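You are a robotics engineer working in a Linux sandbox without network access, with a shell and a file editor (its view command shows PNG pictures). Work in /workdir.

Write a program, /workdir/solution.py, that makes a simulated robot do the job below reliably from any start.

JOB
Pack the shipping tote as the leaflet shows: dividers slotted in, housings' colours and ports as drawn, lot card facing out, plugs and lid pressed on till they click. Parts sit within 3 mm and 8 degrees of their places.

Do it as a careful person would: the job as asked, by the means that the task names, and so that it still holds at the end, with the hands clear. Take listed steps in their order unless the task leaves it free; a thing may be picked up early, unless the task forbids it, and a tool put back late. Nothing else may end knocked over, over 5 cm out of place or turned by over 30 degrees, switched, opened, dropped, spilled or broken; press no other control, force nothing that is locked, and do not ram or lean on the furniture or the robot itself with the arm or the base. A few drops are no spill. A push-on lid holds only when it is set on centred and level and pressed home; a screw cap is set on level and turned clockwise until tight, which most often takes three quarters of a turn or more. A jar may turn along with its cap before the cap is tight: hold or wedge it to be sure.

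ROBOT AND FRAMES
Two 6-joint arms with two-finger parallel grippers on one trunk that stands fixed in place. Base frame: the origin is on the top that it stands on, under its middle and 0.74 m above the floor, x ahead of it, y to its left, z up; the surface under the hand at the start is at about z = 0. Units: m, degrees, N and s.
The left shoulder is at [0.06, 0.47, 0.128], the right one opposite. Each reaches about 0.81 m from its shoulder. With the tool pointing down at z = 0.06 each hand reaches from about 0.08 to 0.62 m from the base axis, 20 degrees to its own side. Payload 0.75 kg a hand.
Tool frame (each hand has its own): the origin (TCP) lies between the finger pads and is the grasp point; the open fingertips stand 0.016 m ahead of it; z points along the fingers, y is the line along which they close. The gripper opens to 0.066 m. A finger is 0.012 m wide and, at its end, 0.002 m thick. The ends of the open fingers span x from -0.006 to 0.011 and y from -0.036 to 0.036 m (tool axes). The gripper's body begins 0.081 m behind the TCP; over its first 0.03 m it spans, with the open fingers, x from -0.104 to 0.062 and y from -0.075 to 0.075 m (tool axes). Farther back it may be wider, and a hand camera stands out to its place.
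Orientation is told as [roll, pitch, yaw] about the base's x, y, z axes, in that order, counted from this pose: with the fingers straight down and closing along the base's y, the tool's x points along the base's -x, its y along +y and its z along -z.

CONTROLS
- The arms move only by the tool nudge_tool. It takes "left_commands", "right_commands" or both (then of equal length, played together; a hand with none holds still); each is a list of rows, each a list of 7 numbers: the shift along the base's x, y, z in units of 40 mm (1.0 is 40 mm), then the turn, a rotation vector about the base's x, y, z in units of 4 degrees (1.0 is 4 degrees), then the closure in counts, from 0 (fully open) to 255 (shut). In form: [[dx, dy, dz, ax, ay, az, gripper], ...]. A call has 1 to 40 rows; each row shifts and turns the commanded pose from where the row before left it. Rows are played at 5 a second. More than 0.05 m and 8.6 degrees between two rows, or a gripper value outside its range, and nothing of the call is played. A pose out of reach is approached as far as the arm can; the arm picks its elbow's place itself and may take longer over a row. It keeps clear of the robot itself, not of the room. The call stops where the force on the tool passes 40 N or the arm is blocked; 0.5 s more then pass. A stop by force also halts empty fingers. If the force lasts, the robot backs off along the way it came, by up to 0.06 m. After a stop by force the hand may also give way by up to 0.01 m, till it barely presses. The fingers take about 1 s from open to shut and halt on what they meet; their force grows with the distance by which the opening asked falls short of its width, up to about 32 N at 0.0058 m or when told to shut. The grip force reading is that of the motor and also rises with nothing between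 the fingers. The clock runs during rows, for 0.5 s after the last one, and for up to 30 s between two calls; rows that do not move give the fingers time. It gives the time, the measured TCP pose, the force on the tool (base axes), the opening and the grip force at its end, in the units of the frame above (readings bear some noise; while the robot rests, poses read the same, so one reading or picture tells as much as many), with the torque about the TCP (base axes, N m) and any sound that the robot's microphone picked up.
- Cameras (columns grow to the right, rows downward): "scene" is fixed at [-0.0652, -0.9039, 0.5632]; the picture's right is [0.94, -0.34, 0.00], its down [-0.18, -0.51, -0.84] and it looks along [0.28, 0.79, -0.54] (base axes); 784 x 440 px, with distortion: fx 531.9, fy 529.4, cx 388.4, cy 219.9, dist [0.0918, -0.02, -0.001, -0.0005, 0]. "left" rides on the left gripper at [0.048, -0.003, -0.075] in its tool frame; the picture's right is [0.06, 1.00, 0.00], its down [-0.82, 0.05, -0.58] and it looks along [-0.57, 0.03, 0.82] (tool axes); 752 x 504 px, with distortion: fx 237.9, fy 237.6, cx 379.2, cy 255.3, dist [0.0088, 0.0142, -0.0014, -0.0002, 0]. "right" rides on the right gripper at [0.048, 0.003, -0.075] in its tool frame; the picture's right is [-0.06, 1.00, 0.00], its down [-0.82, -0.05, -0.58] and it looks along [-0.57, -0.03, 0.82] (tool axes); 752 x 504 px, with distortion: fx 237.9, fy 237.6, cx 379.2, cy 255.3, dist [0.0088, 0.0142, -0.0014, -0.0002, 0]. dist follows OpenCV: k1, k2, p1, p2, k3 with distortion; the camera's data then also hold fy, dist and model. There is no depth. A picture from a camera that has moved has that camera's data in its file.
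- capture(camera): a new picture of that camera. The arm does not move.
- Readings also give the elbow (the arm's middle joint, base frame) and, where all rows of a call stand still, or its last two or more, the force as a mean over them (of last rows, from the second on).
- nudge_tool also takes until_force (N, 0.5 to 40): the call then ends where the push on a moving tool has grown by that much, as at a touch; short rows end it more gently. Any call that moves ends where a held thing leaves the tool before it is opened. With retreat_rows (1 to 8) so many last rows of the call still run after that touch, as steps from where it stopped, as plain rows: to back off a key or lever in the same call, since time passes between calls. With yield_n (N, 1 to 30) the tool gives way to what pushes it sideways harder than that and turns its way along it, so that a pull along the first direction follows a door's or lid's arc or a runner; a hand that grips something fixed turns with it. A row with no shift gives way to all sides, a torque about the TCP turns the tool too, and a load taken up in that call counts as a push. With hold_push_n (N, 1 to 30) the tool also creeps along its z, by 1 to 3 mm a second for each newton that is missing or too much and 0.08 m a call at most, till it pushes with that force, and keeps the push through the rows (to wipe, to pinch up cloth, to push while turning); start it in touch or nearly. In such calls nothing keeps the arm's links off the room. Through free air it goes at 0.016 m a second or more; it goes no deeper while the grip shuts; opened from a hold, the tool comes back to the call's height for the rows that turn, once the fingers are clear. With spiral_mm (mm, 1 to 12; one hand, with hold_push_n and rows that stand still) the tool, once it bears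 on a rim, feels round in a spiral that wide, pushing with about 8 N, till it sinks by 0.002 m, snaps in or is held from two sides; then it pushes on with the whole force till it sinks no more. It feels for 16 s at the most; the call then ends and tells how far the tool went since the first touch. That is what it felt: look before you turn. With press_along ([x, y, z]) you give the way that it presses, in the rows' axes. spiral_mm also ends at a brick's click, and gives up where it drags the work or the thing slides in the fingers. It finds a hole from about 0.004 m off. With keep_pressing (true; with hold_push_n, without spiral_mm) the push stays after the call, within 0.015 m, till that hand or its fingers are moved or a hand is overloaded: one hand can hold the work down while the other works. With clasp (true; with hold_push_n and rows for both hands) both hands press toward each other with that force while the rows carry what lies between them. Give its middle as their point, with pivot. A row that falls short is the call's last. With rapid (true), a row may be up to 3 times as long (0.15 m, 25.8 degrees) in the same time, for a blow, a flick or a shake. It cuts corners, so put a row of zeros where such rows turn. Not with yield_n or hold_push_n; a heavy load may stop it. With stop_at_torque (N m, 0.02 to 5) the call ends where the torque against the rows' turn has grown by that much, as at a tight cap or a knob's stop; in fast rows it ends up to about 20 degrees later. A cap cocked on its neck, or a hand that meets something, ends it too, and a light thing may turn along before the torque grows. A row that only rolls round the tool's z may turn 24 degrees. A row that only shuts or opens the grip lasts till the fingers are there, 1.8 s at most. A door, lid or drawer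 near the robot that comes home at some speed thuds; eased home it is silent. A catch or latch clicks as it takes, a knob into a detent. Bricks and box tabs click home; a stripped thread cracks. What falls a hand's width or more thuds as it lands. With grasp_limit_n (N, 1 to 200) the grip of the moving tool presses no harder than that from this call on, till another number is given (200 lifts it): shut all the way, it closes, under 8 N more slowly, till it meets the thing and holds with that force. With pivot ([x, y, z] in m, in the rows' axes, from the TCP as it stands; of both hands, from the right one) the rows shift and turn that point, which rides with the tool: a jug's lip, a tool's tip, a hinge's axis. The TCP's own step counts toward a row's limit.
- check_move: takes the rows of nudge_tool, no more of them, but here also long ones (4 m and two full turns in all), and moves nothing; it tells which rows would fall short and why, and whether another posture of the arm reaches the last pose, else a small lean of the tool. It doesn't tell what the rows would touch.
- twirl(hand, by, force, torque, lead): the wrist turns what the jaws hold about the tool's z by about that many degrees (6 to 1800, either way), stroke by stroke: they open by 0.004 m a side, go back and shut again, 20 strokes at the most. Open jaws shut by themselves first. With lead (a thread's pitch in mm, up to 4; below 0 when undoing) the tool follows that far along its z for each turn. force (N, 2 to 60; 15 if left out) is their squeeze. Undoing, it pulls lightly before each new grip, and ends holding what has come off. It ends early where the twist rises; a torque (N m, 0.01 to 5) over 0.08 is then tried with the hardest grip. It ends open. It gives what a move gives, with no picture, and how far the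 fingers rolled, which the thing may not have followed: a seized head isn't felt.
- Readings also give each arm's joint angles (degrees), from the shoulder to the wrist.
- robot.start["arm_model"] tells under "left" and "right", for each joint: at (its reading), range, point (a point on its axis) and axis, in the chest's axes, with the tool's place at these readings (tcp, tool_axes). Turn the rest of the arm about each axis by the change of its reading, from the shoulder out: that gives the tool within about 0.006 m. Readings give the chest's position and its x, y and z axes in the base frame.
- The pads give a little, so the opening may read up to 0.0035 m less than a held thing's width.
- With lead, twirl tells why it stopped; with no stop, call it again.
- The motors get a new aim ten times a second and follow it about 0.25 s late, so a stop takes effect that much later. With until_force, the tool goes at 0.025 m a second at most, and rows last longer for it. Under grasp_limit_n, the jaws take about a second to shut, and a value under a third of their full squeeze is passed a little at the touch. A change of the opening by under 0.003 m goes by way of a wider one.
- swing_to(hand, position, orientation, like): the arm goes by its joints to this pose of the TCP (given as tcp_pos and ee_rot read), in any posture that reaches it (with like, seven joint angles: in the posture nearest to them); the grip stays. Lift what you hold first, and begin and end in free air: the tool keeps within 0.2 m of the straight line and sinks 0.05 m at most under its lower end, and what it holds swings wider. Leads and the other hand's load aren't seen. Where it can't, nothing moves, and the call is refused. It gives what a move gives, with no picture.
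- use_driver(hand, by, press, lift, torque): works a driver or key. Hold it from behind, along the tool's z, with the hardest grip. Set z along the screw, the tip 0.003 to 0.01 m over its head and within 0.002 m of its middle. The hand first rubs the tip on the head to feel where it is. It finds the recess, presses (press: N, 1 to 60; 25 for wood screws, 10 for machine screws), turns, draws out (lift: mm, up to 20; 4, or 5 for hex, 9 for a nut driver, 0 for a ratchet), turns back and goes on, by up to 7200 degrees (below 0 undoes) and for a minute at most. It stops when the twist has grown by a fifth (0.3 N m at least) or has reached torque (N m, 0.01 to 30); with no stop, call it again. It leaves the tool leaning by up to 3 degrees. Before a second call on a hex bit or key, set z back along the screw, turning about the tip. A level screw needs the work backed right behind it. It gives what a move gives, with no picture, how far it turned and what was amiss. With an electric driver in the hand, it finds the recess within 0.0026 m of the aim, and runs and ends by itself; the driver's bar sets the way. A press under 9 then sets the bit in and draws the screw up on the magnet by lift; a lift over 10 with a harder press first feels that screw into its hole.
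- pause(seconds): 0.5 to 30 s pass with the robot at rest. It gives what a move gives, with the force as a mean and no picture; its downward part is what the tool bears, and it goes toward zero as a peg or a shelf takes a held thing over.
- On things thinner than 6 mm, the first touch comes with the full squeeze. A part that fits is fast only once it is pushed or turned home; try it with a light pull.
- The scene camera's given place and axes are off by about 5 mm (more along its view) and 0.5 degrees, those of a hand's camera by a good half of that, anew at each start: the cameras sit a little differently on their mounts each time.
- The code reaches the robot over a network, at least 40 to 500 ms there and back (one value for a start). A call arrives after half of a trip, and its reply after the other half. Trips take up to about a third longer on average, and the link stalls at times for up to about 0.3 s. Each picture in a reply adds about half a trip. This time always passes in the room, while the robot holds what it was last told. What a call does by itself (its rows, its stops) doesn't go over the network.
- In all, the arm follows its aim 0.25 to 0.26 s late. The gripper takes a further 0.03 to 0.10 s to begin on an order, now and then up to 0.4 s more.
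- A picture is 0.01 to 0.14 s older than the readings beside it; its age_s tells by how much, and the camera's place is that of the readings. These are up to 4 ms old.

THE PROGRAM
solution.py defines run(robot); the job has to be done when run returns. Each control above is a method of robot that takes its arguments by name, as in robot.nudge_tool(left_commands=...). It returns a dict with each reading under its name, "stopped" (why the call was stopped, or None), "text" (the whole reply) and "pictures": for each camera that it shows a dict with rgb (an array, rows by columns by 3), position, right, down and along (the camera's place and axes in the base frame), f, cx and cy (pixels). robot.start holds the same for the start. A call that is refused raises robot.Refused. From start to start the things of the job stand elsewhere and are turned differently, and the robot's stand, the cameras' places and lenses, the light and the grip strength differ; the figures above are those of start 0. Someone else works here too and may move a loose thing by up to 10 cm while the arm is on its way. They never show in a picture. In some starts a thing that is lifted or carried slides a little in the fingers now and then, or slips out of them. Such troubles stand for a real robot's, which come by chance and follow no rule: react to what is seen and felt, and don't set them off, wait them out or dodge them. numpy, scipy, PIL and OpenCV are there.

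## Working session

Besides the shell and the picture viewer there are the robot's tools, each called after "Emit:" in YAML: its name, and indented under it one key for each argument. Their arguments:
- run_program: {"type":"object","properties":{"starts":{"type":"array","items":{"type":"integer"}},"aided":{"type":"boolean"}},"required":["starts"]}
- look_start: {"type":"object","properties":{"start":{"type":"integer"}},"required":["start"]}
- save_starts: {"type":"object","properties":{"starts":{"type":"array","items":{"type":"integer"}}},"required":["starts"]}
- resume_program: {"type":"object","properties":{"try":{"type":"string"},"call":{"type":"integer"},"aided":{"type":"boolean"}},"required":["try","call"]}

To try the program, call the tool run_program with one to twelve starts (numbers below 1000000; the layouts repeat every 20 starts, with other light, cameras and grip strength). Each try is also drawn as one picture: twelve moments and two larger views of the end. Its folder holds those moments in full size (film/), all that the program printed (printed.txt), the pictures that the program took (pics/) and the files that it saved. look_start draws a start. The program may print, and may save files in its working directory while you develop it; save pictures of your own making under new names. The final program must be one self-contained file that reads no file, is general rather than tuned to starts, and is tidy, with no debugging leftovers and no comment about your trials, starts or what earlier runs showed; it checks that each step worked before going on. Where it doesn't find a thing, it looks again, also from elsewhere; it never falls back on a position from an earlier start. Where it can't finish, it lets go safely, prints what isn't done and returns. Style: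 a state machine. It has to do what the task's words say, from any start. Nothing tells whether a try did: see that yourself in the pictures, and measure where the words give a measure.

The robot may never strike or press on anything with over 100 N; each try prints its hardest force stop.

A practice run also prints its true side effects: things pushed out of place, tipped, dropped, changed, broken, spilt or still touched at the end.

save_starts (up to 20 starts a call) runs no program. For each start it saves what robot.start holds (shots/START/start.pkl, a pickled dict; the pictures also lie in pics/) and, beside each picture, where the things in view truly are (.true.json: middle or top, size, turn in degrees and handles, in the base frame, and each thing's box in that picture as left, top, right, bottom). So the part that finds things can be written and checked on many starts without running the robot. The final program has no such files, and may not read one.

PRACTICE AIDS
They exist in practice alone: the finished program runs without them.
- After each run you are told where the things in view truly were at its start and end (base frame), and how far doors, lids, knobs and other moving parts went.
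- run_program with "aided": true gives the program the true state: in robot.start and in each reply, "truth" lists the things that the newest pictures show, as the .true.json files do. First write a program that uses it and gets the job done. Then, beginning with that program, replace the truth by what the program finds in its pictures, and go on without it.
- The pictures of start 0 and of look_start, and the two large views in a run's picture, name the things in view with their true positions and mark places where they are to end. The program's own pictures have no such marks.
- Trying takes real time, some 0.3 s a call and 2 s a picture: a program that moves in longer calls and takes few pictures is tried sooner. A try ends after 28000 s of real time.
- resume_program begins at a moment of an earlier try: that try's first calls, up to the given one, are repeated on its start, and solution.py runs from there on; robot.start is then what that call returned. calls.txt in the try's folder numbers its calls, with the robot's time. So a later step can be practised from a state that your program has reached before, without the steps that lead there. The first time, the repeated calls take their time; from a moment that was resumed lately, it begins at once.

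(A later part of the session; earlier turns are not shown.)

View /workdir/v/m.png

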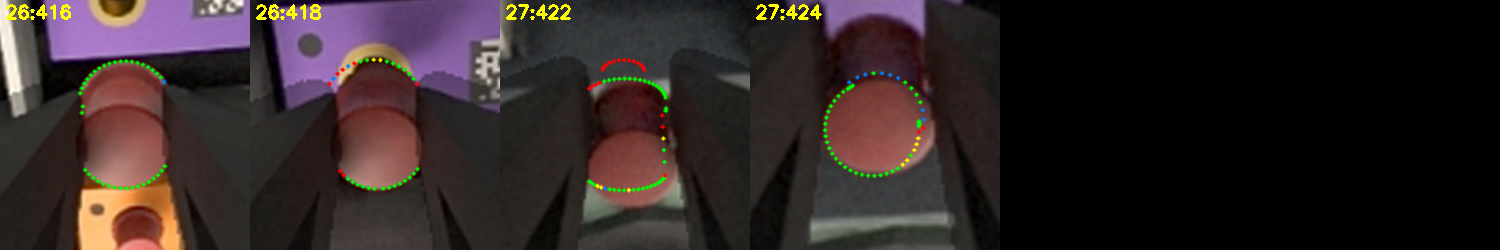

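```bash
cd /workdir && cat src/60_recognition.py | sed -n 1,80p; cat src/70_scene.py; cat dev/wrap.py dev/x4.py
```

```text
# --------------------------------------------------------------- recognition

WOOD_HEIGHT, SLOT_FLOOR, PLUG_STEM = 0.015, 0.005, 0.006


def on_table(pose, mm, degrees, height=1.5, lean=0.3):
    """The covariance, in a thing's own axes, for a thing that may slide on the table."""
    into = adjoint(frame(pose[:3, :3].T))
    return into @ spread((mm, mm, height), (lean, lean, degrees)) @ into.T


def in_workspace(point):
    return -0.06 < point[0] < 0.72 and abs(point[1]) < 0.68


def match(view, thing, covariance, screens=(), search=True):
    """Fits a thing near its supposed pose, first by its outline if that is asked for."""
    shape = thing.shape
    start = view.search(shape.body, shape.colour, thing.pose, covariance) if search else None
    screens = [(None, solid) for solid in shape.solids] + list(screens)
    return view.fit(shape.edges, thing.pose, covariance, screens, start, reach=8)


def best_match(view, thing, covariance, screens):
    """The fit from the supposed pose or, if that is poor, a better one by the outline."""
    fit = match(view, thing, covariance, screens, search=False)
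    if fit.good(0.85):
        return fit
    return max(fit, match(view, thing, covariance, screens), key=lambda f: f.share + f.weakest)


def contrast(view, thing):
    """How plainly a thing shows its mark; None if that cannot be told from here."""
    shape = thing.shape
    if shape.mark is None or shape.twins > 1 and abs(thing.pose[2, 2]) > 0.9:
        return None
    contrasts = [view.contrast(shape.mark, pose) for pose in shape.alike(thing.pose)]
    return max((c for c in contrasts if c is not None), default=None)


def faced(views, thing):
    """A box turned so that its mark is where the pictures show it, and nowhere else."""
    if thing.shape.mark is None:
        return thing
    middle = thing.shape.body.middle
    options = [Thing(thing.shape, thing.pose @ shift(*middle) @ turn @ shift(*-middle))
               for turn in (np.eye(4), turn_x(np.pi), turn_z(np.pi), turn_y(np.pi))]
    options = options[:4 // thing.shape.twins]
    seen = [[c for view in views if (c := contrast(view, option)) is not None]
            for option in options]
    scores = [sum(c - 0.1 for c in some) + option.upright * 1e-3
              for some, option in zip(seen, options)]
    best, plainest = options[np.argmax(scores)], max(chain(*seen), default=0.1)
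    best.unsure = plainest < 0.13 and (not best.upright if best.shape.twins > 1 else plainest > 0.08)
    return best


def guesses(view, pixels, shape, wood):
    """The ways in which a thing of this shape could lie under a patch."""
    for turn in shape.rests:
        lying = Thing(shape, shape.resting(np.eye(4), turn))
        place, _, _ = view.footprint(pixels, lying.middle[2] + 2 * MM)
        if lying.upright and any(block.distance(apply(inverse(pose), place[:3, 3])) <= 0
                                 for pose, block in wood):
            foot = (SLOT_FLOOR if shape.colour & WHITE
                    else WOOD_HEIGHT - PLUG_STEM * (shape is PLUG))
            place = raised(view.footprint(pixels, lying.middle[2] + foot + 2 * MM)[0], foot)
        if shape is PLUG:
            headings = [0] if abs(turn[2, 2]) > 0.9 else [0, np.pi]
        else:
            headings = [0, np.pi / 2] if shape.colour & (PURPLE | ORANGE) else [0]
        for yaw in headings:
            yield lying.within(place @ turn_z(yaw))


def recognise(view, pixels, shapes, wood):
    """The thing that best explains a patch, if any does."""
    rough = [(view.overlap(pixels, guess.corners), guess)
             for shape in shapes for guess in guesses(view, pixels, shape, wood)]

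# --------------------------------------------------------------------- scene

def robot_solids():
    """The arms' feet and the camera pole between them."""
    solids = [(np.eye(4), Drum(52, (0, 100))), (np.eye(4), Block((-200, 15), (-25, 25), (0, 500)))]
    for x, y, _ in SHOULDERS.values():
        solids += [(shift(x, y), Drum(105, (0, 20))), (shift(x, y), Drum(72, (0, 165)))]
    return solids


def nearby(solids, point, radius):
    return [(inverse(pose), solid) for pose, solid in solids
            if solid.distance(apply(inverse(pose), point)) < radius]


def clearance(points, near):
    return min((solid.distance(apply(into, points)).min() for into, solid in near), default=1.0)


class Scene:
    """What is known of the table: loose parts, fixtures, the tote and what is in it."""

    def __init__(self, robot):
        self.robot = robot
        self.calibration = Calibration(SHOULDERS)
        self.arms = [Arm(robot, name, self.calibration) for name in SHOULDERS]
        self.table_colours = {}
        self.loose, self.wood, self.leads = [], [], []
        self.filled = {}
        self.leaflet = None

    @property
    def tote(self):
        return self.calibration.tote

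    @property
    def packed(self):
        return list(self.filled.values())

    def in_tote(self, thing):
        return Thing(TOTE, self.tote).distance(thing.middle) < 0.02

    def other(self, arm):
        return self.arms[arm is self.arms[0]]

    def wood_solids(self):
        return [solid for thing in self.wood for solid in thing.solids]

    def tote_solids(self, but=None):
        if self.tote is None:
            return []
        things = [Thing(TOTE, np.eye(4))] + [thing for thing in self.packed if thing is not but]
        return [solid for thing in things for solid in thing.within(self.tote).solids]

    def obstacles(self, but=None):
        things = self.wood + self.loose
        if self.leaflet:
            things += [self.leaflet, Thing(WALL, shift(self.leaflet.pose[0, 3]))]
        return ROBOT_SOLIDS + self.tote_solids(but) + [
            solid for thing in things if thing is not but for solid in thing.solids]

    def capture(self, arm):
        picture = self.robot.capture(camera=arm.name)["pictures"][arm.name]
        self.calibration.arm_moved(arm.name, arm.q)
        view = View(picture, arm.tool @ arm.mount, self.table_colours.get(arm.name))
        self.table_colours[arm.name] = view.table_colour
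        return view

    def calibrate_camera(self, arm):
        """Finds where a camera sits on its hand from how the open fingers look."""
        view = self.capture(arm)
        view.pose = np.eye(4)
        into = adjoint(arm.given_mount)
        fit = view.fit(finger_edges(arm.opening), inverse(arm.given_mount),
                       into @ spread(2.5, 0.2) @ into.T, reach=25)
        if fit.good(0.8):
            arm.mount = inverse(fit.pose)
        return fit.good(0.8)

    def look(self, arm):
        view = self.capture(arm)
        for hull in finger_hulls(arm.opening + 4 * MM * bool(arm.held)):
            view.cover(apply(arm.tool, hull))
        return view

    def screens(self, arm, loads=True):
        """What the hands put between an arm's camera and the table."""
        held = [hand.held.within(hand.tool) for hand in self.arms if hand.held and loads]
        return self.other(arm).solids + [solid for thing in held for solid in thing.solids]

    def track_tote(self, arm, view, mm=0.1, degrees=0.05, least=0.7):
        """Fits the tote, which may have moved so much, and learns from it if it fits."""
        slopes, doubt = self.calibration.tote_doubt(arm.name, arm.q)
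        moved = spread((mm, mm, 0), (0, 0, degrees))
        doubt = doubt + moved
        screens = [(None, solid) for solid in TOTE.solids] + self.screens(arm)
        screens += [solid for thing in self.packed if thing.shape in (CARD, LID)
                    for solid in thing.within(self.tote).solids]
        starts, bare = [None], view.without(BLUE)
        if np.trace(doubt[:3, :3]) > (6 * MM) ** 2:
            filled = NEUTRAL | (PURPLE | ORANGE | RED | WOOD) * bool(self.packed)
            starts = [bare.search(TOTE.body, filled, self.tote, doubt, rim)
                      for rim in (0.008, 0.02)] + starts
        fit = max((bare.fit(TOTE.edges, self.tote, doubt, screens, start) for start in starts),
                  key=lambda fit: fit.share * min(fit.count, 100))
        if not fit.good(least, 40):
            return False
        self.calibration.learn(slopes, moved, doubt, fit)
        view.pose = arm.tool @ arm.mount
        return True

    def follow_tote(self, arm, view):
        """Tracks the tote, allowing for ever larger moves, and lastly for faint edges."""
        allowances = ((0.1, 0.05, 0.75), (6, 3, 0.8), (40, 12, 0.88), (0.1, 0.05, 0.58))
        return any(self.track_tote(arm, view, *allowance) for allowance in allowances)

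    def find_tote(self, arm, view):
        """Seeks the tote anywhere in a picture."""
        for guess in totes_in(view):
            doubt = self.calibration.doubt(arm.name, arm.q, guess) + on_table(guess, 20, 12, 0, 0)
            fit = match(view, Thing(TOTE, guess), doubt, self.screens(arm))
            pose = holder_side(view, fit.pose) if fit.good(0.5, 60) else None
            if pose is not None:
                self.calibration.tote = standing(*pose[:2, 3], heading(pose))
                if self.track_tote(arm, view, 15, 4, 0.8):
                    return True
        return False

    def cover_fixtures(self, view):
        for pose, solid in ROBOT_SOLIDS + self.leaflet.solids:
            view.cover(apply(pose, solid.corners))

    def notice(self, view, shapes=PARTS):
        """Takes in the loose parts that a picture shows, and forgets those that are gone."""
        self.cover_fixtures(view)
        view.cover(apply(self.tote, TOTE.body.corners), 1)
        for thing in list(self.loose):
            inside = (thing.corners + thing.middle) / 2
            if (view.shows(view.project(thing.corners)).all()
                    and view.share(inside, thing.shape.colour) == 0):
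                self.forget(thing)
            elif thing.unsure and thing.upright:
                self.remember(faced([view], thing))
        for group, middle, thing in parts_in(view, shapes, self.wood_solids()):
            if thing is None:
                self.leads.append((group, middle))
            else:
                self.remember(thing)

    def notice_wood(self, view):
        self.cover_fixtures(view)
        for wood in wood_in(view):
            same = [old for old in self.wood if length(old.middle - wood.middle) < 0.09]
            best = max(same + [wood], key=lambda thing: np.prod(thing.shape.body.half))
            self.wood = [old for old in self.wood if old not in same] + [best]

    def stray_patch(self, view, shape, spot, radius):
        """The largest patch of a shape's colour near a spot that no known thing explains."""
        self.cover_fixtures(view)
        for thing in self.loose + [thing.within(self.tote) for thing in self.packed]:
            if thing.shape.colour & shape.colour:
                view.cover(thing.corners, 2)
        patches = [pixels for pixels in view.blobs(shape.colour, 40, opened=3, closed=3)
                   if length(view.locate(pixels.mean(0), 0.025)[0, :2] - spot[:2]) < radius]
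        return max(patches, key=len, default=None)

    def remember(self, thing):
        same = [old for old in self.loose if length((old.middle - thing.middle)[:2]) < 0.012
                or old.shape is thing.shape and old.distance(thing.middle) < 5 * MM]
        if not (thing.unsure and any(old.shape is thing.shape for old in same)):
            self.loose = [old for old in self.loose if old not in same] + [thing]

    def forget(self, thing):
        self.loose = [old for old in self.loose if old is not thing]


ROBOT_SOLIDS = robot_solids()

import pickle as _pk,time as _tm,sys as _sy,traceback as _tb,os as _os
np.set_printoptions(precision=1,suppress=True,linewidth=200)
U=np.array([1e3,1e3,1e3,57.3,57.3,57.3])
class Rec:
    def __init__(s,r):
        s.r=r;s.start=r.start;s.Refused=r.Refused;s.n=0;s.t=0;s.f=open('rec.pkl','wb');s.dump('start',{},r.start)
    def dump(s,m,k,r):
        r=dict(r);r['pictures']={c:{a:b for a,b in p.items() if a!='rgb'} for c,p in r.get('pictures',{}).items()};_pk.dump((m,k,r),s.f);s.f.flush()
    def __getattr__(s,m):
        def f(**k):
            if s.n>G.get('cap',1050): raise RuntimeError('cap')
            r=getattr(s.r,m)(**k);s.n+=1;s.t=r.get('time_s',s.t);s.dump(m,k,r)
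            x=[l for l in r['text'].split('\n') if not l.startswith(('left_','right_','time_s','chest','left joints','right joints','stops so far'))]
            if x and m!='capture': log('   TEXT',x)
            return r
        return f
G={}
def log(*a): print('%3d'%G['r'].n,*a,file=G['f'],flush=True)
def hook(cls,name,after=None,before=None):
    f=getattr(cls,name)
    def g(s,*a,**k):
        if before: before(s,*a,**k)
        r=f(s,*a,**k)
        if after: after(s,r,*a,**k)
        return r
    setattr(cls,name,g)
def _fit(s,r,e,g,*a,**k): G['fit']=(r,g);G['view']=s
hook(View,'fit',_fit)
def _learn(s,sl,m,d,f): G['inn']=(f,as_step(inverse(s.tote)@f.pose)*U)
hook(Calibration,'learn',None,_learn)
hook(Scene,'track_tote',lambda s,r,arm,*a,**k:log('  tote',arm.name,*(('%.2f %d'%(G['inn'][0].share,G['inn'][0].count),G['inn'][1]) if r else ('FAIL %.2f %d'%(G['fit'][0].share,G['fit'][0].count),))))
def desc(t): return '%s(%d,%d,%d y%d%s)'%(t.shape.name[:4],*(t.middle*1e3),heading(t.pose)/DEG,'' if t.upright else ' FALLEN')
def run(robot):
    rp=type(robot).__name__=='Replay';G['r']=robot if rp else Rec(robot);G['f']=robot.out if rp else open('log.txt','w');t=_tm.process_time()
    try: main(G['r'])
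    except Exception as e:
        if rp: raise
        log(_tb.format_exc(limit=-3));print('CRASH',repr(e))
    log('cpu %.0f'%(_tm.process_time()-t))
def rel(s,arm):
    "held part relative to its place, tote axes"
    p=G['p']
    if not arm.held or not p.leg.final: return ''
    t=nearest_alike(p.place.shape,p.target,p.leg.target);d=difference(arm.tool@arm.held.pose,t);R=p.scene.tote[:3,:3].T
    return np.r_[R@d[:3],R@d[3:]]*U
def _play(s,r,aims,**k):
    if _sy._getframe(2).f_code.co_name=='push': k='push'
    x=rel(None,s)
    if len(x) and length(x[:2])<15: log('    at',x,'F',s.force,'w%.1f'%(s.opening*1e3),k or '')
hook(Arm,'_play',_play)
def _fl(tag):
    def f(s,r,*a,**k):
        fit,g=G['fit'];log('  ',tag,*[x.name for x in a if isinstance(x,Arm)][-1:],'%.2f %d'%(fit.share,fit.count),as_step(inverse(g)@fit.pose)*U,'' if r else 'FAIL')
    return f
hook(Handler,'measure',_fl('measure'));hook(Handler,'measure_held',_fl('held'));hook(Handler,'measure_packed',_fl('packed'));hook(Packer,'verify',lambda s,r,pl,*a:log('CHECK',r,len(pl)));hook(Packer,'sits',lambda s,r,pl,v:r or log('   notsits',pl.shape.name,pl.pose[:2,3]*1e3));hook(Handler,'seat',lambda s,r,*a,**k:log('  SEAT',r,k))
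hook(Surveyor,'examine',lambda s,r,sh,spot,*a:log('EXAMINE',spot*1e3,r and desc(s.scene.loose[-1])))
hook(Scene,'remember',lambda s,r,t:G['p'].prepared and log('   remember',desc(t),'unsure'*bool(t.unsure)))
hook(Arm,'grip',lambda s,r,o:o==0 and log('   grip %.1f'%(s.opening*1e3)))
def _ch(p,r):
    l=p.leg
    if r is State.DRAG: log('NOTE drag',(l.target-l.source)[:2,3]*1e3)
    if r is State.CHOOSE: log('NOTE noplan')
    if r is State.PICK: log('CHOOSE t=%d'%G['r'].t,desc(p.part),p.place.pose[:2,3]*1e3,l.arm.name,'cost %.1f'%l.cost,'lean %d'%(np.arccos(-(l.target@l.grasp)[2,2]*.999999)/DEG+.5),'' if l.final else 'RELAY','PASS' if l.taker else '')
hook(Packer,'carry',lambda p,r:log('NOTE carry',r.name,p.leg.arm.name[0],'%.1f'%p.leg.cost))
hook(Packer,'choose',_ch)
hook(Packer,'prepare',lambda p,r:log(*map(desc,p.scene.loose+p.scene.wood+[p.scene.leaflet])))
_bm=best_match
def best_match(v,t,*a):
    r=_bm(v,t,*a);G['fit']=(r,t.pose);return r
import builtins as _b
def print(*a,**k):
    if k: _b.print(*a,**k)
    else:
        log('PRINT',*a)
        if not a[0].split()[0].endswith(':') and type(G['r']).__name__!='Replay': _b.print(a[0][:70])
def main(robot):
    p=G['p']=Packer(robot);p.run()
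```

```bash
cd /workdir && cat > dev/h1.py <<'E'
"collects the held-plug views of runs"
import sys;sys.path.insert(0,'/workdir/dev')
from rp import *
import os
os.makedirs('/workdir/cache',exist_ok=True)
for run in sys.argv[1:]:
    m=loadrun(run);m.KEEP=lambda k:False;f=m.Handler.measure_held;L=recs(run);out=[]
    def g(h,arm,viewer,v):
        if arm.held.shape is m.PLUG:
            at=(arm.tool@arm.held.pose)[:3,3]
            T=[t for t in L[v.n][2]['truth'] if 'plug' in t['name']]
            t=min(T,key=lambda t:np.linalg.norm(np.array(t['centre'])-at)) if T else None
            p={k:x for k,x in L[v.n][2]['pictures'][viewer.name].items()};p['rgb']=cv2.imencode('.png',v.rgb)[1]
            out.append(dict(run=run,n=v.n,pic=p,pose=v.pose.copy(),tc=v.table_colour,free=np.packbits(v.free),tool=arm.tool,held=arm.held.pose.copy(),doubt=arm.held.doubt.copy(),truth=t,own=viewer is arm,id=id(arm.held)))
        return f(h,arm,viewer,v)
    m.Handler.measure_held=g
    try: replay(m,run)
    except Exception as e: print(run,repr(e))
    pickle.dump(out,open(f'/workdir/cache/plug_{run}.pkl','wb'));print(run,len(out))
E
ls runs | grep ^023; (time python3 dev/h1.py $(ls runs | grep ^023 | head -5)) > /tmp/a.txt 2>&1 & python3 dev/h1.py $(ls runs | grep ^023 | tail -5); wait; cat /tmp/a.txt; df -h /workdir | tail -1
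```

```text
023_start20
023_start21
023_start22
023_start23
023_start24
023_start26
023_start27
023_start28
023_start33
023_start37
023_start26 23
023_start27 19
023_start28 12
023_start33 12
023_start37 12
023_start20 12
023_start21 15
023_start22 13
023_start23 12
023_start24 12

real	3m29.330s
user	3m18.746s
sys	0m1.350s
/dev/vda        252G  6.8G   75G   9% /
```

```bash
cd /workdir && cat > dev/h2.py <<'E'
"held-plug fits of the present source against the truth"
import sys;sys.path.insert(0,'/workdir/dev')
from rp import *
import core as m, types
np.set_printoptions(precision=1,suppress=True,linewidth=200)
U=np.array([1e3,1e3,1e3,57.3,57.3,57.3])
E=[];ims=[];lab=[];SH=[]
for fn in sorted(glob.glob('cache/plug_*.pkl')):
    last=None
    for d in pickle.load(open(fn,'rb')):
        p=dict(d['pic']);p['rgb']=cv2.imdecode(p['rgb'],1)
        v=m.View(p,d['pose'],d['tc']);v.rgb=p['rgb'];v.free=np.unpackbits(d['free']).reshape(v.free.shape)
        if last is None or d['n']-last['n']>8 or np.trace(d['doubt'][:3,:3])>1.5e-6: held=m.Load(m.PLUG,d['held'],doubt=d['doubt'],width=.0124)
        last=d
        arm=types.SimpleNamespace(held=held,tool=d['tool'])
        sc=types.SimpleNamespace(tote_solids=lambda:[],screens=lambda *a,**k:[])
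        before=held.pose.copy();F=[];f=m.View.fit
        def g(s,*a,**k): r=f(s,*a,**k);F.append(r);return r
        m.View.fit=g
        ok=m.Handler(sc,None).measure_held(arm,arm,v);m.View.fit=f
        w=held.within(d['tool']);tilt=np.degrees(np.arccos(w.pose[2,2]));t=d['truth']
        dz=(m.apply(w.pose,(0,0,.0105))-t['centre'])*1e3
        E.append((tilt-t['tilt'],dz[2]));SH.append(F[0].share)
        if abs(tilt-t['tilt'])>3 or not ok or t['tilt']>6 or F[0].share<0.8:
            print(d['run'][9:],d['n'],ok,['%.2f/%.2f/%d'%(x.share,x.weakest,x.count) for x in F],'tilt %.0f true %.0f'%(tilt,t['tilt']),dz,m.as_step(m.inverse(before)@held.pose)*U)
            ims.append(zoom(m,v,[w],200,22));lab.append('%s:%d'%(d['run'][9:],d['n']))
E=np.array(E);print('tilt err med %.2f, dz mean %.2f sd %.2f; share med %.2f p10 %.2f'%(np.median(abs(E[:,0])),np.median(E[:,1]),E[:,1].std(),np.median(SH),np.percentile(SH,10)))
if ims: mont(ims[:24],8,'v/m.png',1,lab[:24])
E
python3 build.py - && python3 dev/h2.py | tail -30
```

```text
20 467 True ['0.76/0.75/39', '0.78/0.78/39', '0.78/0.78/39'] tilt 0 true 2 [ 5.1  0.3 -0.4] [-0.3  0.2  0.5  0.2 -0.  -0. ]
21 356 True ['0.79/0.81/30', '0.82/0.83/32', '0.67/0.69/26'] tilt 0 true 1 [-2.8 -0.3 -0.6] [ 0.1 -0.  -0.1  0.1 -0.2  0. ]
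21 475 True ['0.77/0.62/55', '0.82/0.66/61', '0.35/0.32/24'] tilt 2 true 1 [-3.3  2.4  0.8] [ 0.8 -0.2 -0.  -0.9  1.7 -0. ]
22 411 True ['0.79/0.81/31', '0.86/0.74/42'] tilt 0 true 2 [ 3.  -1.4  0.1] [ 0.1  0.2 -0.1  0.4 -0.1  0. ]
22 528 True ['0.75/0.75/27', '0.94/0.93/33'] tilt 3 true 0 [ 3.9 -0.8 -1.2] [ 1.4  0.1 -0.3  0.1 -3.5  0. ]
23 462 True ['0.70/0.74/37', '0.56/0.53/25', '0.57/0.56/26'] tilt 1 true 1 [-2.3  2.  -0.1] [ 0.3 -0.2  0.2  0.2 -0.9  0. ]
24 572 True ['0.79/0.78/26', '0.79/0.78/26', '0.79/0.78/26'] tilt 1 true 1 [ 1.6  1.  -0.1] [ 0.5  0.1  0.9  0.2  1.3 -0. ]
26 418 True ['0.69/0.65/27', '0.72/0.68/28', '0.79/0.81/26'] tilt 46 true 1 [ 2.1 -3.   6.9] [  6.3  -0.1  11.1  -0.1 -46.1   0.4]
26 429 True ['0.97/0.95/32'] tilt 14 true 61 [-0.5 -2.1 -5.2] [ -1.4  -0.2  -8.7  -0.  -13.8   0.2]
26 431 True ['0.62/0.60/24', '0.97/0.96/38'] tilt 7 true 74 [-0.9 -2.5 -2.5] [ 3.3  0.   3.2 -0.7 -6.5  0.1]
26 438 True ['1.00/1.00/40'] tilt 1 true 81 [-1.  -2.2 -2.5] [ 0.  -0.1  0.3 -0.3  1.  -0. ]
26 440 True ['1.00/1.00/39'] tilt 1 true 80 [-1.7 -1.9 -2.4] [ 0.  -0.1  0.2 -0.4  0.8 -0. ]
26 448 True ['1.00/1.00/38'] tilt 1 true 80 [-1.  -2.5 -1.9] [ 0.  -0.1  0.  -0.1  0.2 -0. ]
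26 450 True ['1.00/1.00/39'] tilt 1 true 79 [-1.2 -1.7 -2.4] [-0.  -0.   0.1 -0.3  0.3 -0. ]
26 465 True ['1.00/1.00/38'] tilt 88 true 10 [0.9 1.6 3.8] [ 0.1 -0.1 -0.  -0.1  0.3 -0. ]
26 503 True ['0.61/0.69/22', '1.00/1.00/35'] tilt 5 true 2 [ 1.  -2.1 -1.2] [-1.1 -0.4  0.8 -0.5  6.  -0.1]
27 323 True ['0.78/0.82/29', '0.71/0.69/25', '0.71/0.72/24'] tilt 0 true 2 [ 5.2  1.3 -1.5] [ 0.  -0.1  0.1  0.1  0.1 -0. ]
27 422 True ['0.25/0.40/14', '0.09/0.17/5', '0.60/0.61/37'] tilt 6 true 27 [ 3.3  9.  -7.8] [12.8 -2.  -2.1 -0.1  4.8  0.1]
27 424 True ['0.30/0.38/19', '0.42/0.48/27', '0.75/0.76/40'] tilt 61 true 32 [-0.  21.6 -3.7] [ 21.1   0.3   8.7   0.6 -60.9  -0. ]
27 433 True ['0.58/0.59/31', '0.60/0.65/33', '0.45/0.44/25'] tilt 9 true 43 [  3.5   4.8 -23.5] [-0.6 -0.  -0.1 -0.   0.5  0. ]
27 435 True ['0.57/0.58/30', '0.74/0.72/39', '0.94/0.90/33'] tilt 47 true 44 [ 8.3 -6.9 -6.1] [-14.7   1.5  19.    0.1  37.9   0.4]
27 445 True ['0.16/0.35/7', '0.70/0.66/23', '0.59/0.61/26'] tilt 6 true 45 [ 11.2   0.4 -10.6] [-5.1  1.  -8.3 -0.9 -6.5  0.3]
27 499 True ['0.90/0.83/54'] tilt 84 true 87 [ 8.9 -5.  -1.6] [ 0.1 -0.1  0.   0.   3.5 -0. ]
27 516 True ['0.62/0.66/41', '0.62/0.66/41', '0.31/0.33/22'] tilt 2 true 5 [ 4.2 -2.6 -1.1] [-0.   0.   0.   0.4  0.8 -0. ]
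28 375 True ['0.78/0.76/28', '0.86/0.86/32'] tilt 0 true 2 [-0.1 -3.   0.9] [ 0.1 -0.1 -0.   0.1 -0.1 -0. ]
33 387 True ['0.77/0.77/27', '0.81/0.79/29', '0.78/0.78/28'] tilt 1 true 1 [ 0.1 -0.4  0.5] [ 0.   0.1 -0.  -0.  -0.   0. ]
33 463 True ['0.76/0.75/28', '0.78/0.79/28', '0.77/0.78/27'] tilt 0 true 2 [-0.4 -0.  -1. ] [-0.1 -0.1  0.2  0.1  0.3 -0. ]
37 529 True ['0.79/0.83/30', '0.79/0.83/30', '0.74/0.76/28'] tilt 2 true 3 [ 7.5  2.5 -0.5] [ 0.3  0.3  0.7  0.5  1.1 -0. ]
37 531 True ['0.61/0.68/22', '0.65/0.68/24', '0.68/0.69/25'] tilt 1 true 2 [ 7.3  1.9 -0.5] [ 0.2 -0.   0.   0.3 -0.2  0. ]
tilt err med 0.78, dz mean -0.28 sd 16.51; share med 0.92 p10 0.77
```

View /workdir/v/m.png

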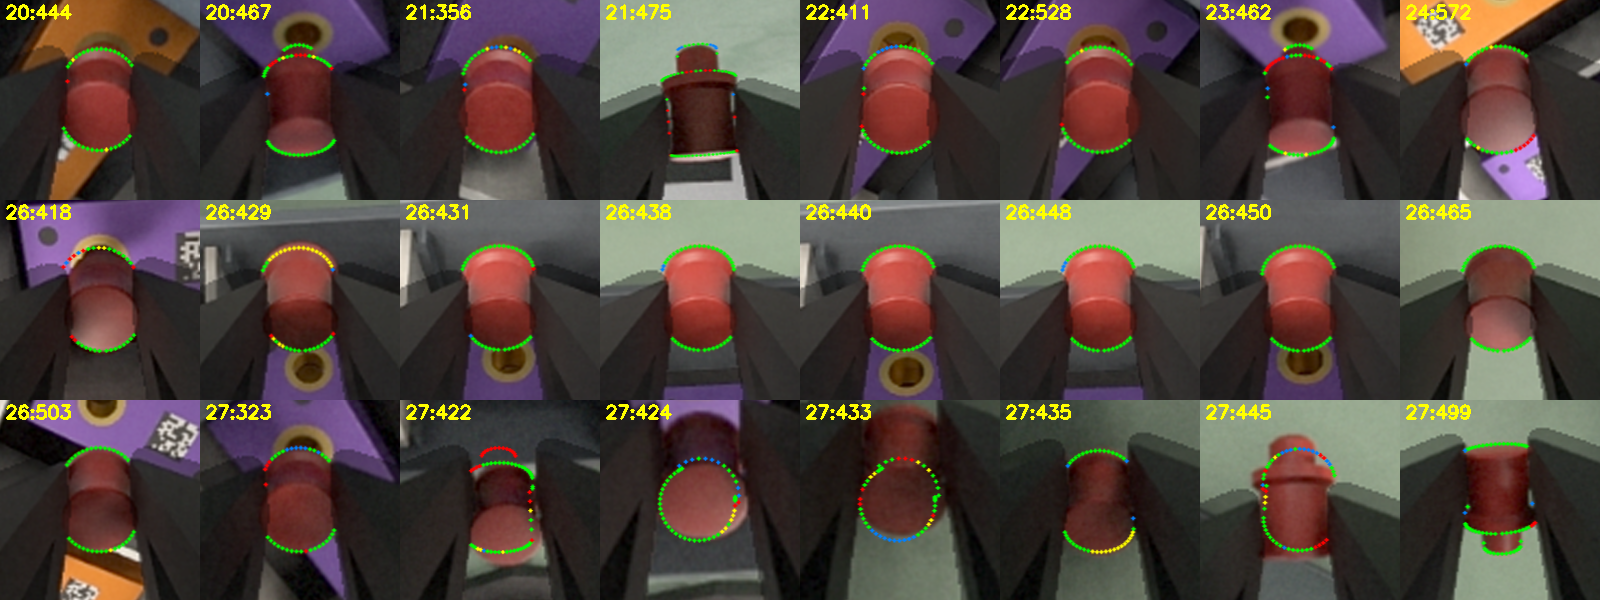

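```bash
cd /workdir && cat > /tmp/e.py <<'E'
import sys;sys.path.insert(0,'/workdir')
from ed import *
sub('20','''    edges = [circle(0, 21, 6.75, **outline), circle(0, 8.2, 7.5, **outline),
''','''    edges = [circle(0, 21, 6.75, inner=RED, painted=True), circle(0, 8.2, 7.5, **outline),
''')
E
python3 /tmp/e.py; python3 build.py - && python3 dev/h2.py | tail -40
```

```text
20 348 True ['0.83/0.84/44', '0.96/0.96/47'] tilt 4 true 1 [ 4.2 -0.7  0.3] [ 1.2  0.   0.7 -0.  -5.5 -0. ]
20 392 True ['0.79/0.78/37', '0.96/0.95/45'] tilt 5 true 1 [ 4.7 -0.6  0.2] [ 1.3  0.   0.2  0.3 -4.2 -0. ]
20 444 True ['0.60/0.61/29', '0.96/0.96/45'] tilt 6 true 2 [ 4.  -2.4  0.1] [ 1.2  0.2  1.3  0.8 -6.5  0. ]
21 495 True ['0.67/0.66/32', '0.94/0.88/45'] tilt 4 true 2 [-3.3 -0.4 -0.2] [ 1.1 -0.   1.   0.4 -5.7  0.1]
22 528 True ['0.84/0.82/42', '0.98/0.98/48'] tilt 4 true 0 [ 3.8 -0.7 -0.9] [ 1.3  0.1 -0.6  0.2 -2.6  0. ]
24 520 True ['0.77/0.79/41', '0.88/0.88/46'] tilt 1 true 0 [ 1.5 -0.1  0.6] [-0.1  0.   0.4 -0.1 -0.5 -0. ]
26 429 True ['0.72/0.76/28', '0.94/0.93/51'] tilt 17 true 61 [-2.1 -2.  -0.6] [  0.7  -0.   -4.   -0.9 -17.2   0.2]
26 431 True ['0.67/0.65/37', '0.91/0.92/49'] tilt 7 true 74 [-1.1 -2.5 -2.1] [ 3.4  0.1  3.6 -0.6 -6.   0.1]
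26 438 True ['0.94/0.94/51'] tilt 1 true 81 [-1.  -2.2 -2.6] [-0.  -0.1  0.2 -0.3  0.8 -0. ]
26 440 True ['0.94/0.94/51'] tilt 1 true 80 [-1.6 -2.  -2.5] [ 0.  -0.   0.1 -0.3  0.1 -0. ]
26 448 True ['0.93/0.94/50'] tilt 0 true 80 [-0.9 -2.5 -2.2] [ 0.  -0.1 -0.  -0.1 -0.1 -0. ]
26 450 True ['0.96/0.96/52'] tilt 1 true 79 [-1.  -1.8 -2.7] [ 0.  -0.   0.1 -0.1 -0.   0. ]
26 465 True ['0.94/0.93/51'] tilt 90 true 10 [0.9 1.9 3.5] [ 0.2 -0.1 -0.4 -0.  -1.3  0. ]
27 323 True ['0.76/0.78/37', '0.79/0.76/38', '0.88/0.85/42'] tilt 2 true 2 [ 5.   0.9 -0.8] [-0.  -0.   0.5  0.1 -1.  -0. ]
27 422 True ['0.36/0.43/26', '0.45/0.43/33', '0.93/0.89/52'] tilt 26 true 27 [ 3.5  1.1 -0.3] [ 10.8  -0.3   6.5  -0.9 -27.3   0.1]
27 424 True ['0.38/0.47/33', '0.66/0.68/43', '0.43/0.41/37'] tilt 34 true 32 [ 3.2  3.4 -0.7] [ -0.7   1.3   8.1  -2.  -33.9   0.8]
27 433 True ['0.54/0.60/37', '0.63/0.65/44', '0.93/0.91/50'] tilt 43 true 43 [ 4.5 -0.3 -2. ] [-14.4   1.8  22.4   0.2  34.9   0.6]
27 435 True ['0.93/0.93/51'] tilt 44 true 44 [ 8.  -6.3 -2.2] [-0.2  0.2  0.1  0.3  0.5  0. ]
27 445 True ['0.22/0.36/12', '0.24/0.32/16', '0.63/0.51/34'] tilt 5 true 45 [ 5.7 -9.2  4.9] [-16.5   0.9   6.9  -0.5  -6.1   0.4]
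27 499 True ['0.88/0.84/38', '0.91/0.84/61'] tilt 85 true 87 [ 9.  -4.5 -2.9] [-1.  -0.2 -0.6  0.1  2.5 -0. ]
27 516 True ['0.67/0.67/29', '0.72/0.77/28', '0.45/0.29/27'] tilt 2 true 5 [ 4.4 -2.7 -1. ] [-0.1  0.   0.1  0.4  0.2 -0. ]
27 534 True ['0.79/0.75/54', '0.94/0.88/58'] tilt 3 true 2 [ 8.7 -4.9  0.8] [-0.4 -0.1  3.4 -0.8 -2.5  0. ]
37 531 True ['0.72/0.73/36', '0.72/0.73/36', '0.62/0.66/38'] tilt 3 true 2 [7.5 1.8 0.1] [ 0.1 -0.   0.3  0.4 -0.4  0. ]
tilt err med 0.92, dz mean 0.08 sd 16.27; share med 0.92 p10 0.80
```

View /workdir/v/m.png

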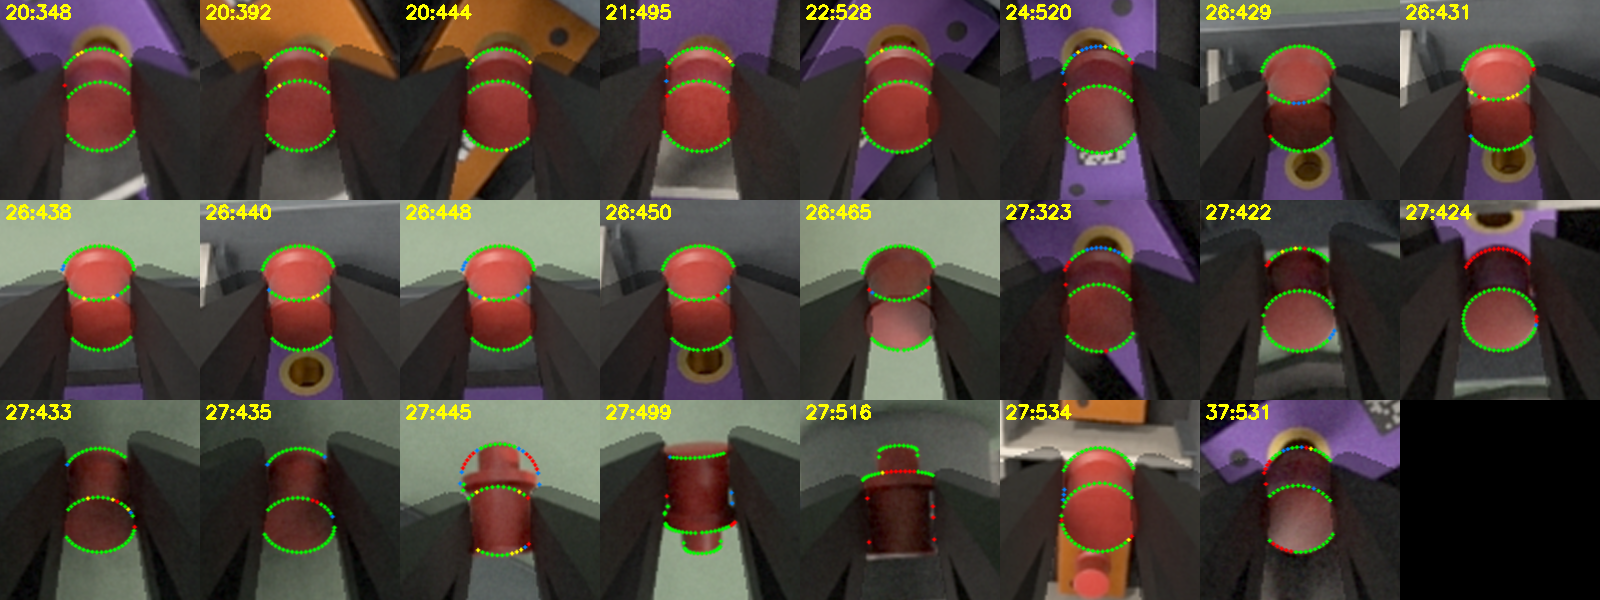

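```bash
cd /workdir && cat > dev/h3.py <<'E'
import sys;sys.path.insert(0,'/workdir/dev')
from rp import *
import core as m
ims=[];lab=[]
for a in sys.argv[1:]:
    s,n=a.split(':')
    for d in pickle.load(open(f'cache/plug_023_start{s}.pkl','rb')):
        if d['n']==int(n):
            p=dict(d['pic']);p['rgb']=cv2.imdecode(p['rgb'],1)
            v=m.View(p,d['pose'],d['tc']);v.rgb=p['rgb']
            w=m.Thing(m.PLUG,d['tool']@d['held']);c=v.project(w.middle).astype(int);sl=np.s_[c[1]-45:c[1]+35,c[0]-40:c[0]+40]
            ims.append(cv2.resize(gam(v.rgb[sl][:,:,::-1]),(320,320),interpolation=cv2.INTER_CUBIC));lab.append(a)
            k=((v.classes[sl]&m.RED>0)*255).astype(np.uint8)
            ims.append(cv2.resize(np.dstack([k,k,k])//3+gam(v.rgb[sl][:,:,::-1])//2,(320,320),interpolation=cv2.INTER_NEAREST));lab.append('red')
mont(ims,4,'v/m.png',1,lab)
E
rm -f v/m.png; python3 dev/h3.py 20:442 20:444 21:495 27:424 37:531 26:418
```

```text
(no output)
```

View /workdir/v/m.png

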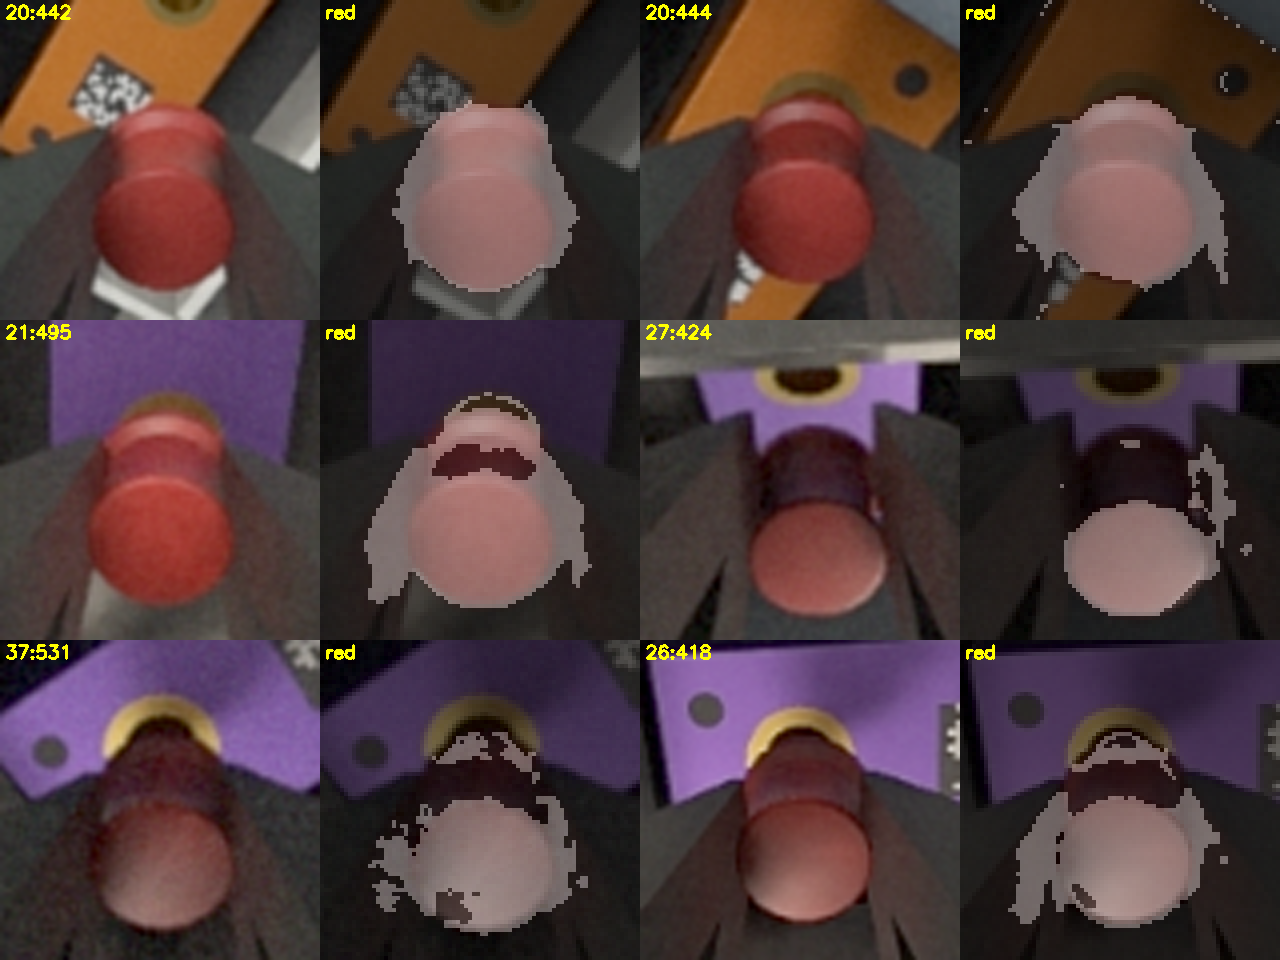

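```bash
cd /workdir && cat src/10_geometry.py | sed -n 20,158p; cat src/40_calibration.py; ./lg 023_start37 625 650 200
```

```text
DEG = np.pi / 180


# ------------------------------------------------------------------ geometry

def frame(rotation=np.eye(3), origin=(0, 0, 0)):
    pose = np.eye(4)
    pose[:3, :3], pose[:3, 3] = rotation, origin
    return pose


def shift(x=0.0, y=0.0, z=0.0):
    return frame(origin=(x, y, z))


def turn_x(angle):
    c, s = np.cos(angle), np.sin(angle)
    return frame([[1, 0, 0], [0, c, -s], [0, s, c]])


def turn_y(angle):
    c, s = np.cos(angle), np.sin(angle)
    return frame([[c, 0, s], [0, 1, 0], [-s, 0, c]])


def turn_z(angle):
    c, s = np.cos(angle), np.sin(angle)
    return frame([[c, -s, 0], [s, c, 0], [0, 0, 1]])


def inverse(pose):
    return frame(pose[:3, :3].T, -pose[:3, :3].T @ pose[:3, 3])


def apply(pose, points):
    return np.asarray(points) @ pose[:3, :3].T + pose[:3, 3]


def motion(steps):
    """The pose(s) for six-vector(s) of a shift and a rotation vector."""
    steps = np.array(steps, float)
    poses = np.zeros(steps.shape[:-1] + (4, 4))
    poses[..., :3, :3] = Rotation.from_rotvec(steps[..., 3:]).as_matrix()
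    poses[..., :3, 3], poses[..., 3, 3] = steps[..., :3], 1
    return poses


def as_step(pose):
    return np.r_[pose[:3, 3], Rotation.from_matrix(pose[:3, :3]).as_rotvec()]


def difference(goal, pose):
    """The shift and the turn, in base axes, that take pose to goal."""
    return as_step(frame(goal[:3, :3] @ pose[:3, :3].T, goal[:3, 3] - pose[:3, 3]))


def adjoint(pose):
    """Tells a small motion given in the pose's own axes in its parent's axes."""
    rotation = pose[:3, :3]
    lever = np.cross(pose[:3, 3], rotation.T).T
    return np.block([[rotation, lever], [np.zeros((3, 3)), rotation]])


def spread(mm, degrees):
    """A pose's covariance from its standard deviations."""
    return np.diag(np.r_[np.ones(3) * mm * MM, np.ones(3) * degrees * DEG] ** 2)


def length(vectors):
    return np.linalg.norm(vectors, axis=-1)


def unit(vectors):
    return vectors / np.maximum(length(vectors), 1e-12)[..., None]


def wrap(angle):
    return (angle + np.pi) % (2 * np.pi) - np.pi


def heading(pose):
    return np.arctan2(pose[1, 0], pose[0, 0])


def standing(x, y, yaw=0.0, z=0.0):
    return shift(x, y, z) @ turn_z(yaw)


def raised(pose, height):
    return shift(z=height) @ pose


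def turned_about(pose, point, rotation_vector):
    return shift(*point) @ motion(np.r_[0, 0, 0, rotation_vector]) @ shift(*-point) @ pose


# ---------------------------------------------------------------- kinematics

UPPER_ARM, FOREARM, HAND, ELBOW_OFFSET = 0.30585, 0.3, 0.1997, 11.227 * DEG
DOWNWARD = turn_y(np.pi)


def links(shoulder, q):
    """The frames after each of the six joints, and that of the tool."""
    waist = shift(*shoulder) @ turn_z(q[0])
    upper = waist @ turn_y(q[1] + ELBOW_OFFSET)
    elbow = upper @ shift(z=UPPER_ARM) @ turn_y(q[2] - ELBOW_OFFSET)
    roll = elbow @ shift(z=FOREARM) @ turn_z(q[3])
    pitch = roll @ turn_y(q[4])
    flange = pitch @ turn_z(q[5])
    return waist, upper, elbow, roll, pitch, flange, flange @ shift(z=HAND)


def forward(shoulder, q):
    return links(shoulder, q)[-1]


def jacobian(shoulder, q, point=(0, 0, 0)):
    """How a point of the tool moves and turns, in base axes, with each joint."""
    frames = links(shoulder, q)
    axes = np.array([f[:3, k] for f, k in zip(frames, (2, 1, 1, 2, 1, 2))])
    levers = apply(frames[-1], point) - np.array([f[:3, 3] for f in frames[:6]])
    return np.vstack([np.cross(axes, levers).T, axes.T])


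def backward(shoulder, pose):
    """Joint angles for a tool pose; the arm is straight if it is out of reach."""
    wrist = pose[:3, 3] - HAND * pose[:3, 2] - shoulder
    cosine = (wrist @ wrist - UPPER_ARM ** 2 - FOREARM ** 2) / (2 * UPPER_ARM * FOREARM)
    bend = np.arccos(np.clip(cosine, -1, 1))
    waist = np.arctan2(wrist[1], wrist[0])
    lean = (np.arctan2(length(wrist[:2]), wrist[2])
            - np.arctan2(FOREARM * np.sin(bend), UPPER_ARM + FOREARM * np.cos(bend)))
    rest = (turn_z(waist) @ turn_y(lean + bend))[:3, :3].T @ pose[:3, :3]
    return np.array([waist, lean - ELBOW_OFFSET, bend + ELBOW_OFFSET,
                     np.arctan2(rest[1, 2], rest[0, 2]), np.arccos(np.clip(rest[2, 2], -1, 1)),
                     np.arctan2(rest[2, 1], -rest[2, 0])])


# --------------------------------------------------------------- calibration

class Calibration:
    """A Kalman filter over both arms' errors and the tote's pose.

    An arm's errors are its joints' offsets and sag, the place and lean of its foot, the
    seat of its hand, and a rest for each joint that changes as the arm moves.
    """
    DOUBT = np.r_[np.array([1.5, 0.7, 0.7, 3.5, 2.5, 2.5, 0.6, 0.6]) * DEG,
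                  np.array([3.5, 3.5, 1.5]) * MM, np.array([0.25, 0.25, 0.01]) * DEG,
                  np.full(3, 0.7 * MM), np.full(3, 0.25 * DEG),
                  np.array([0.05, 0.06, 0.08, 0.15, 0.15, 0.12]) * DEG]
    SIZE = len(DOUBT)

    def __init__(self, shoulders):
        self.shoulders = shoulders
        self.slots = {name: slice(6 + k * self.SIZE, 6 + (k + 1) * self.SIZE)
                      for k, name in enumerate(shoulders)}
        self.errors = np.zeros(6 + 2 * self.SIZE)
        self.covariance = np.diag(np.r_[np.zeros(6), self.DOUBT, self.DOUBT] ** 2)
        self.postures = {}
        self.tote = None

    def _parts(self, name, q, errors=None):
        """The true pose of an arm's foot, its joints' offsets and the seat of its hand."""
        e = self.errors[self.slots[name]] if errors is None else errors
        upper, fore = np.sin(q[1] + ELBOW_OFFSET), np.sin(q[1] + q[2])
        sag = [0, e[6] * (0.6 * upper + 0.4 * fore - 0.7), e[7] * (fore - 1), 0, 0, 0]
        foot, seat = motion([e[8:14], e[14:20]])
        return shift(*self.shoulders[name]) @ foot, e[:6] + sag + e[20:], seat

    def tool(self, name, q, errors=None):
        """Where the tool truly is at these joint readings."""
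        foot, offsets, seat = self._parts(name, q, errors)
        return foot @ forward((0, 0, 0), q + offsets) @ seat

    def posture(self, name, pose):
        """What the joints read when the tool truly is at this pose."""
        foot, offsets, seat = self._parts(name, backward(self.shoulders[name], pose))
        return backward(np.zeros(3), inverse(foot) @ pose @ inverse(seat)) - offsets

    def _slopes(self, name, q, pose):
        """How a thing at this pose seems to move, in its own axes, with each error."""
        errors, tool = self.errors[self.slots[name]], self.tool(name, q)
        rates = [as_step(inverse(tool) @ self.tool(name, q, errors + 1e-6 * one)) / 1e-6
                 for one in np.eye(self.SIZE)]
        slopes = np.zeros((6, len(self.errors)))
        slopes[:, self.slots[name]] = -adjoint(inverse(pose) @ tool) @ np.transpose(rates)
        return slopes

    def doubt(self, name, q, pose):
        """The covariance that the arm's errors add to a thing seen at this pose."""
        slopes = self._slopes(name, q, pose)
        return slopes @ self.covariance @ slopes.T

    def arm_moved(self, name, q):
        """Forgets the changing rest of the errors, the more the farther the arm went."""
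        way = length((q - self.postures.get(name, q)) * (1, 1, 1, 1, 1, 0.3))
        kept = np.exp(-way / (40 * DEG) - 0.01)
        rest = np.arange(self.slots[name].stop - 6, self.slots[name].stop)
        self.errors[rest] *= kept
        self.covariance[rest] *= kept
        self.covariance[:, rest] *= kept
        self.covariance[rest, rest] += (1 - kept ** 2) * self.DOUBT[-6:] ** 2
        self.postures[name] = q

    def tote_touched(self):
        self.covariance[:6, :6] += spread((3, 3, 0), (0, 0, 1.5))

    def tote_doubt(self, name, q):
        """How the tote's pose as seen by a hand hangs on the errors, and its covariance."""
        slopes = self._slopes(name, q, self.tote)
        slopes[:, :6] = np.eye(6)
        return slopes, slopes @ self.covariance @ slopes.T + spread(0.03, 0.02)

    def learn(self, slopes, moved, doubt, fit):
        self.covariance[:6, :6] += moved
        gain = self.covariance @ slopes.T @ np.linalg.inv(doubt)
        self.errors += gain @ as_step(inverse(self.tote) @ fit.pose)
        self.covariance -= gain @ (doubt - fit.covariance) @ gain.T
        self.covariance = (self.covariance + self.covariance.T) / 2
        self.tote = self.tote @ motion(self.errors[:6])
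        self.errors[:6] = 0


625 at [-2.1 1.4 12.2 -0. 0.9 -0. ] F [-1.8 -5.2 -0.6] w12.2 
626 at [-1.2 1. 8.6 -0.2 0.6 -0. ] F [0.7 1.4 0.8] w12.2 
627 at [-1. -0.2 6.8 -0.8 0.8 -0.1] F [1.2 2.5 1.7] w12.2 
628 at [-3.8 -0.8 13. 0.5 0.7 0. ] F [ 0.4 1.4 -0.7] w12.2 
629 at [-2.5 -1. 10.8 0.4 0.4 -0. ] F [ 0.5 -0.5 1. ] w12.2 
630 at [-0.6 0.3 5.6 0.3 -0.1 -0.1] F [-1.5 -5.9 2.2] w12.2 
631 at [-1.1 0.4 4.7 0.3 -0.1 -0.1] F [-1.8 -4.3 5. ] w12.2 
632 TEXT ['heard: snap']
632 at [ 1.7 -1.4 -0.3 -0.1 -0.9 0.1] F [ 0.1 3.4 18.5] w12.0 push
633 at [ 1.6 -1.7 0.2 -0.2 -0.8 0. ] F [-1.2 -3.4 0.2] w12.2 push
633 SEAT True {'feel': False}
637 tote right FAIL 0.58 67
637 tote right 1.00 110 [13.5 -9.5 0.1 0. -0. 0.5]
637 packed 0.70 38 [ 0.6 0.6 0.2 -0.3 0.3 0. ] 
637 packed 1.00 45 [ 0.6 0.8 -0.1 -0. 0.4 0.2] 
637 CHECK True 2
637 CHOOSE t=959 lot (238,334,25 y94) [ 0. -80.2] left cost 0.6 lean 0 
638 TEXT ['stopped in row 9 (right hand): the arm was blocked (hand on something outside); the commanded pose is now the measured one']
638 PRINT pick: the right arm was stopped: stopped in row 9 (right hand): the arm was blocked (hand on something outside); the commanded pose is now the measured one
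640 TEXT ['stopped in row 4 (right hand): the arm was blocked (hand on something outside); the commanded pose is now the measured one']
640 PRINT recover: the right arm was stopped: stopped in row 4 (right hand): the arm was blocked (hand on something outside); the commanded pose is now the measured one
641 TEXT ['stopped in row 13 (right hand): the force on the tool passed its limit at 40 N (the readings are from after the stop); the commanded pose is now the measured one']
641 PRINT recover: the right arm was stopped: stopped in row 13 (right hand): the force on the tool passed its limit at 40 N (the readings are from after the stop); the commanded pose is now the measu
643 tote left FAIL 0.00 0
643 tote left FAIL 0.00 0
643 tote left FAIL 0.00 0
643 tote left FAIL 0.00 0
646 tote right FAIL 0.21 85
646 tote right FAIL 0.23 91
646 tote right FAIL 0.22 86
646 tote right FAIL 0.21 85
649 tote left FAIL 0.00 1
649 tote left FAIL 0.00 1
649 tote left FAIL 0.00 1
649 tote left FAIL 0.00 1
```

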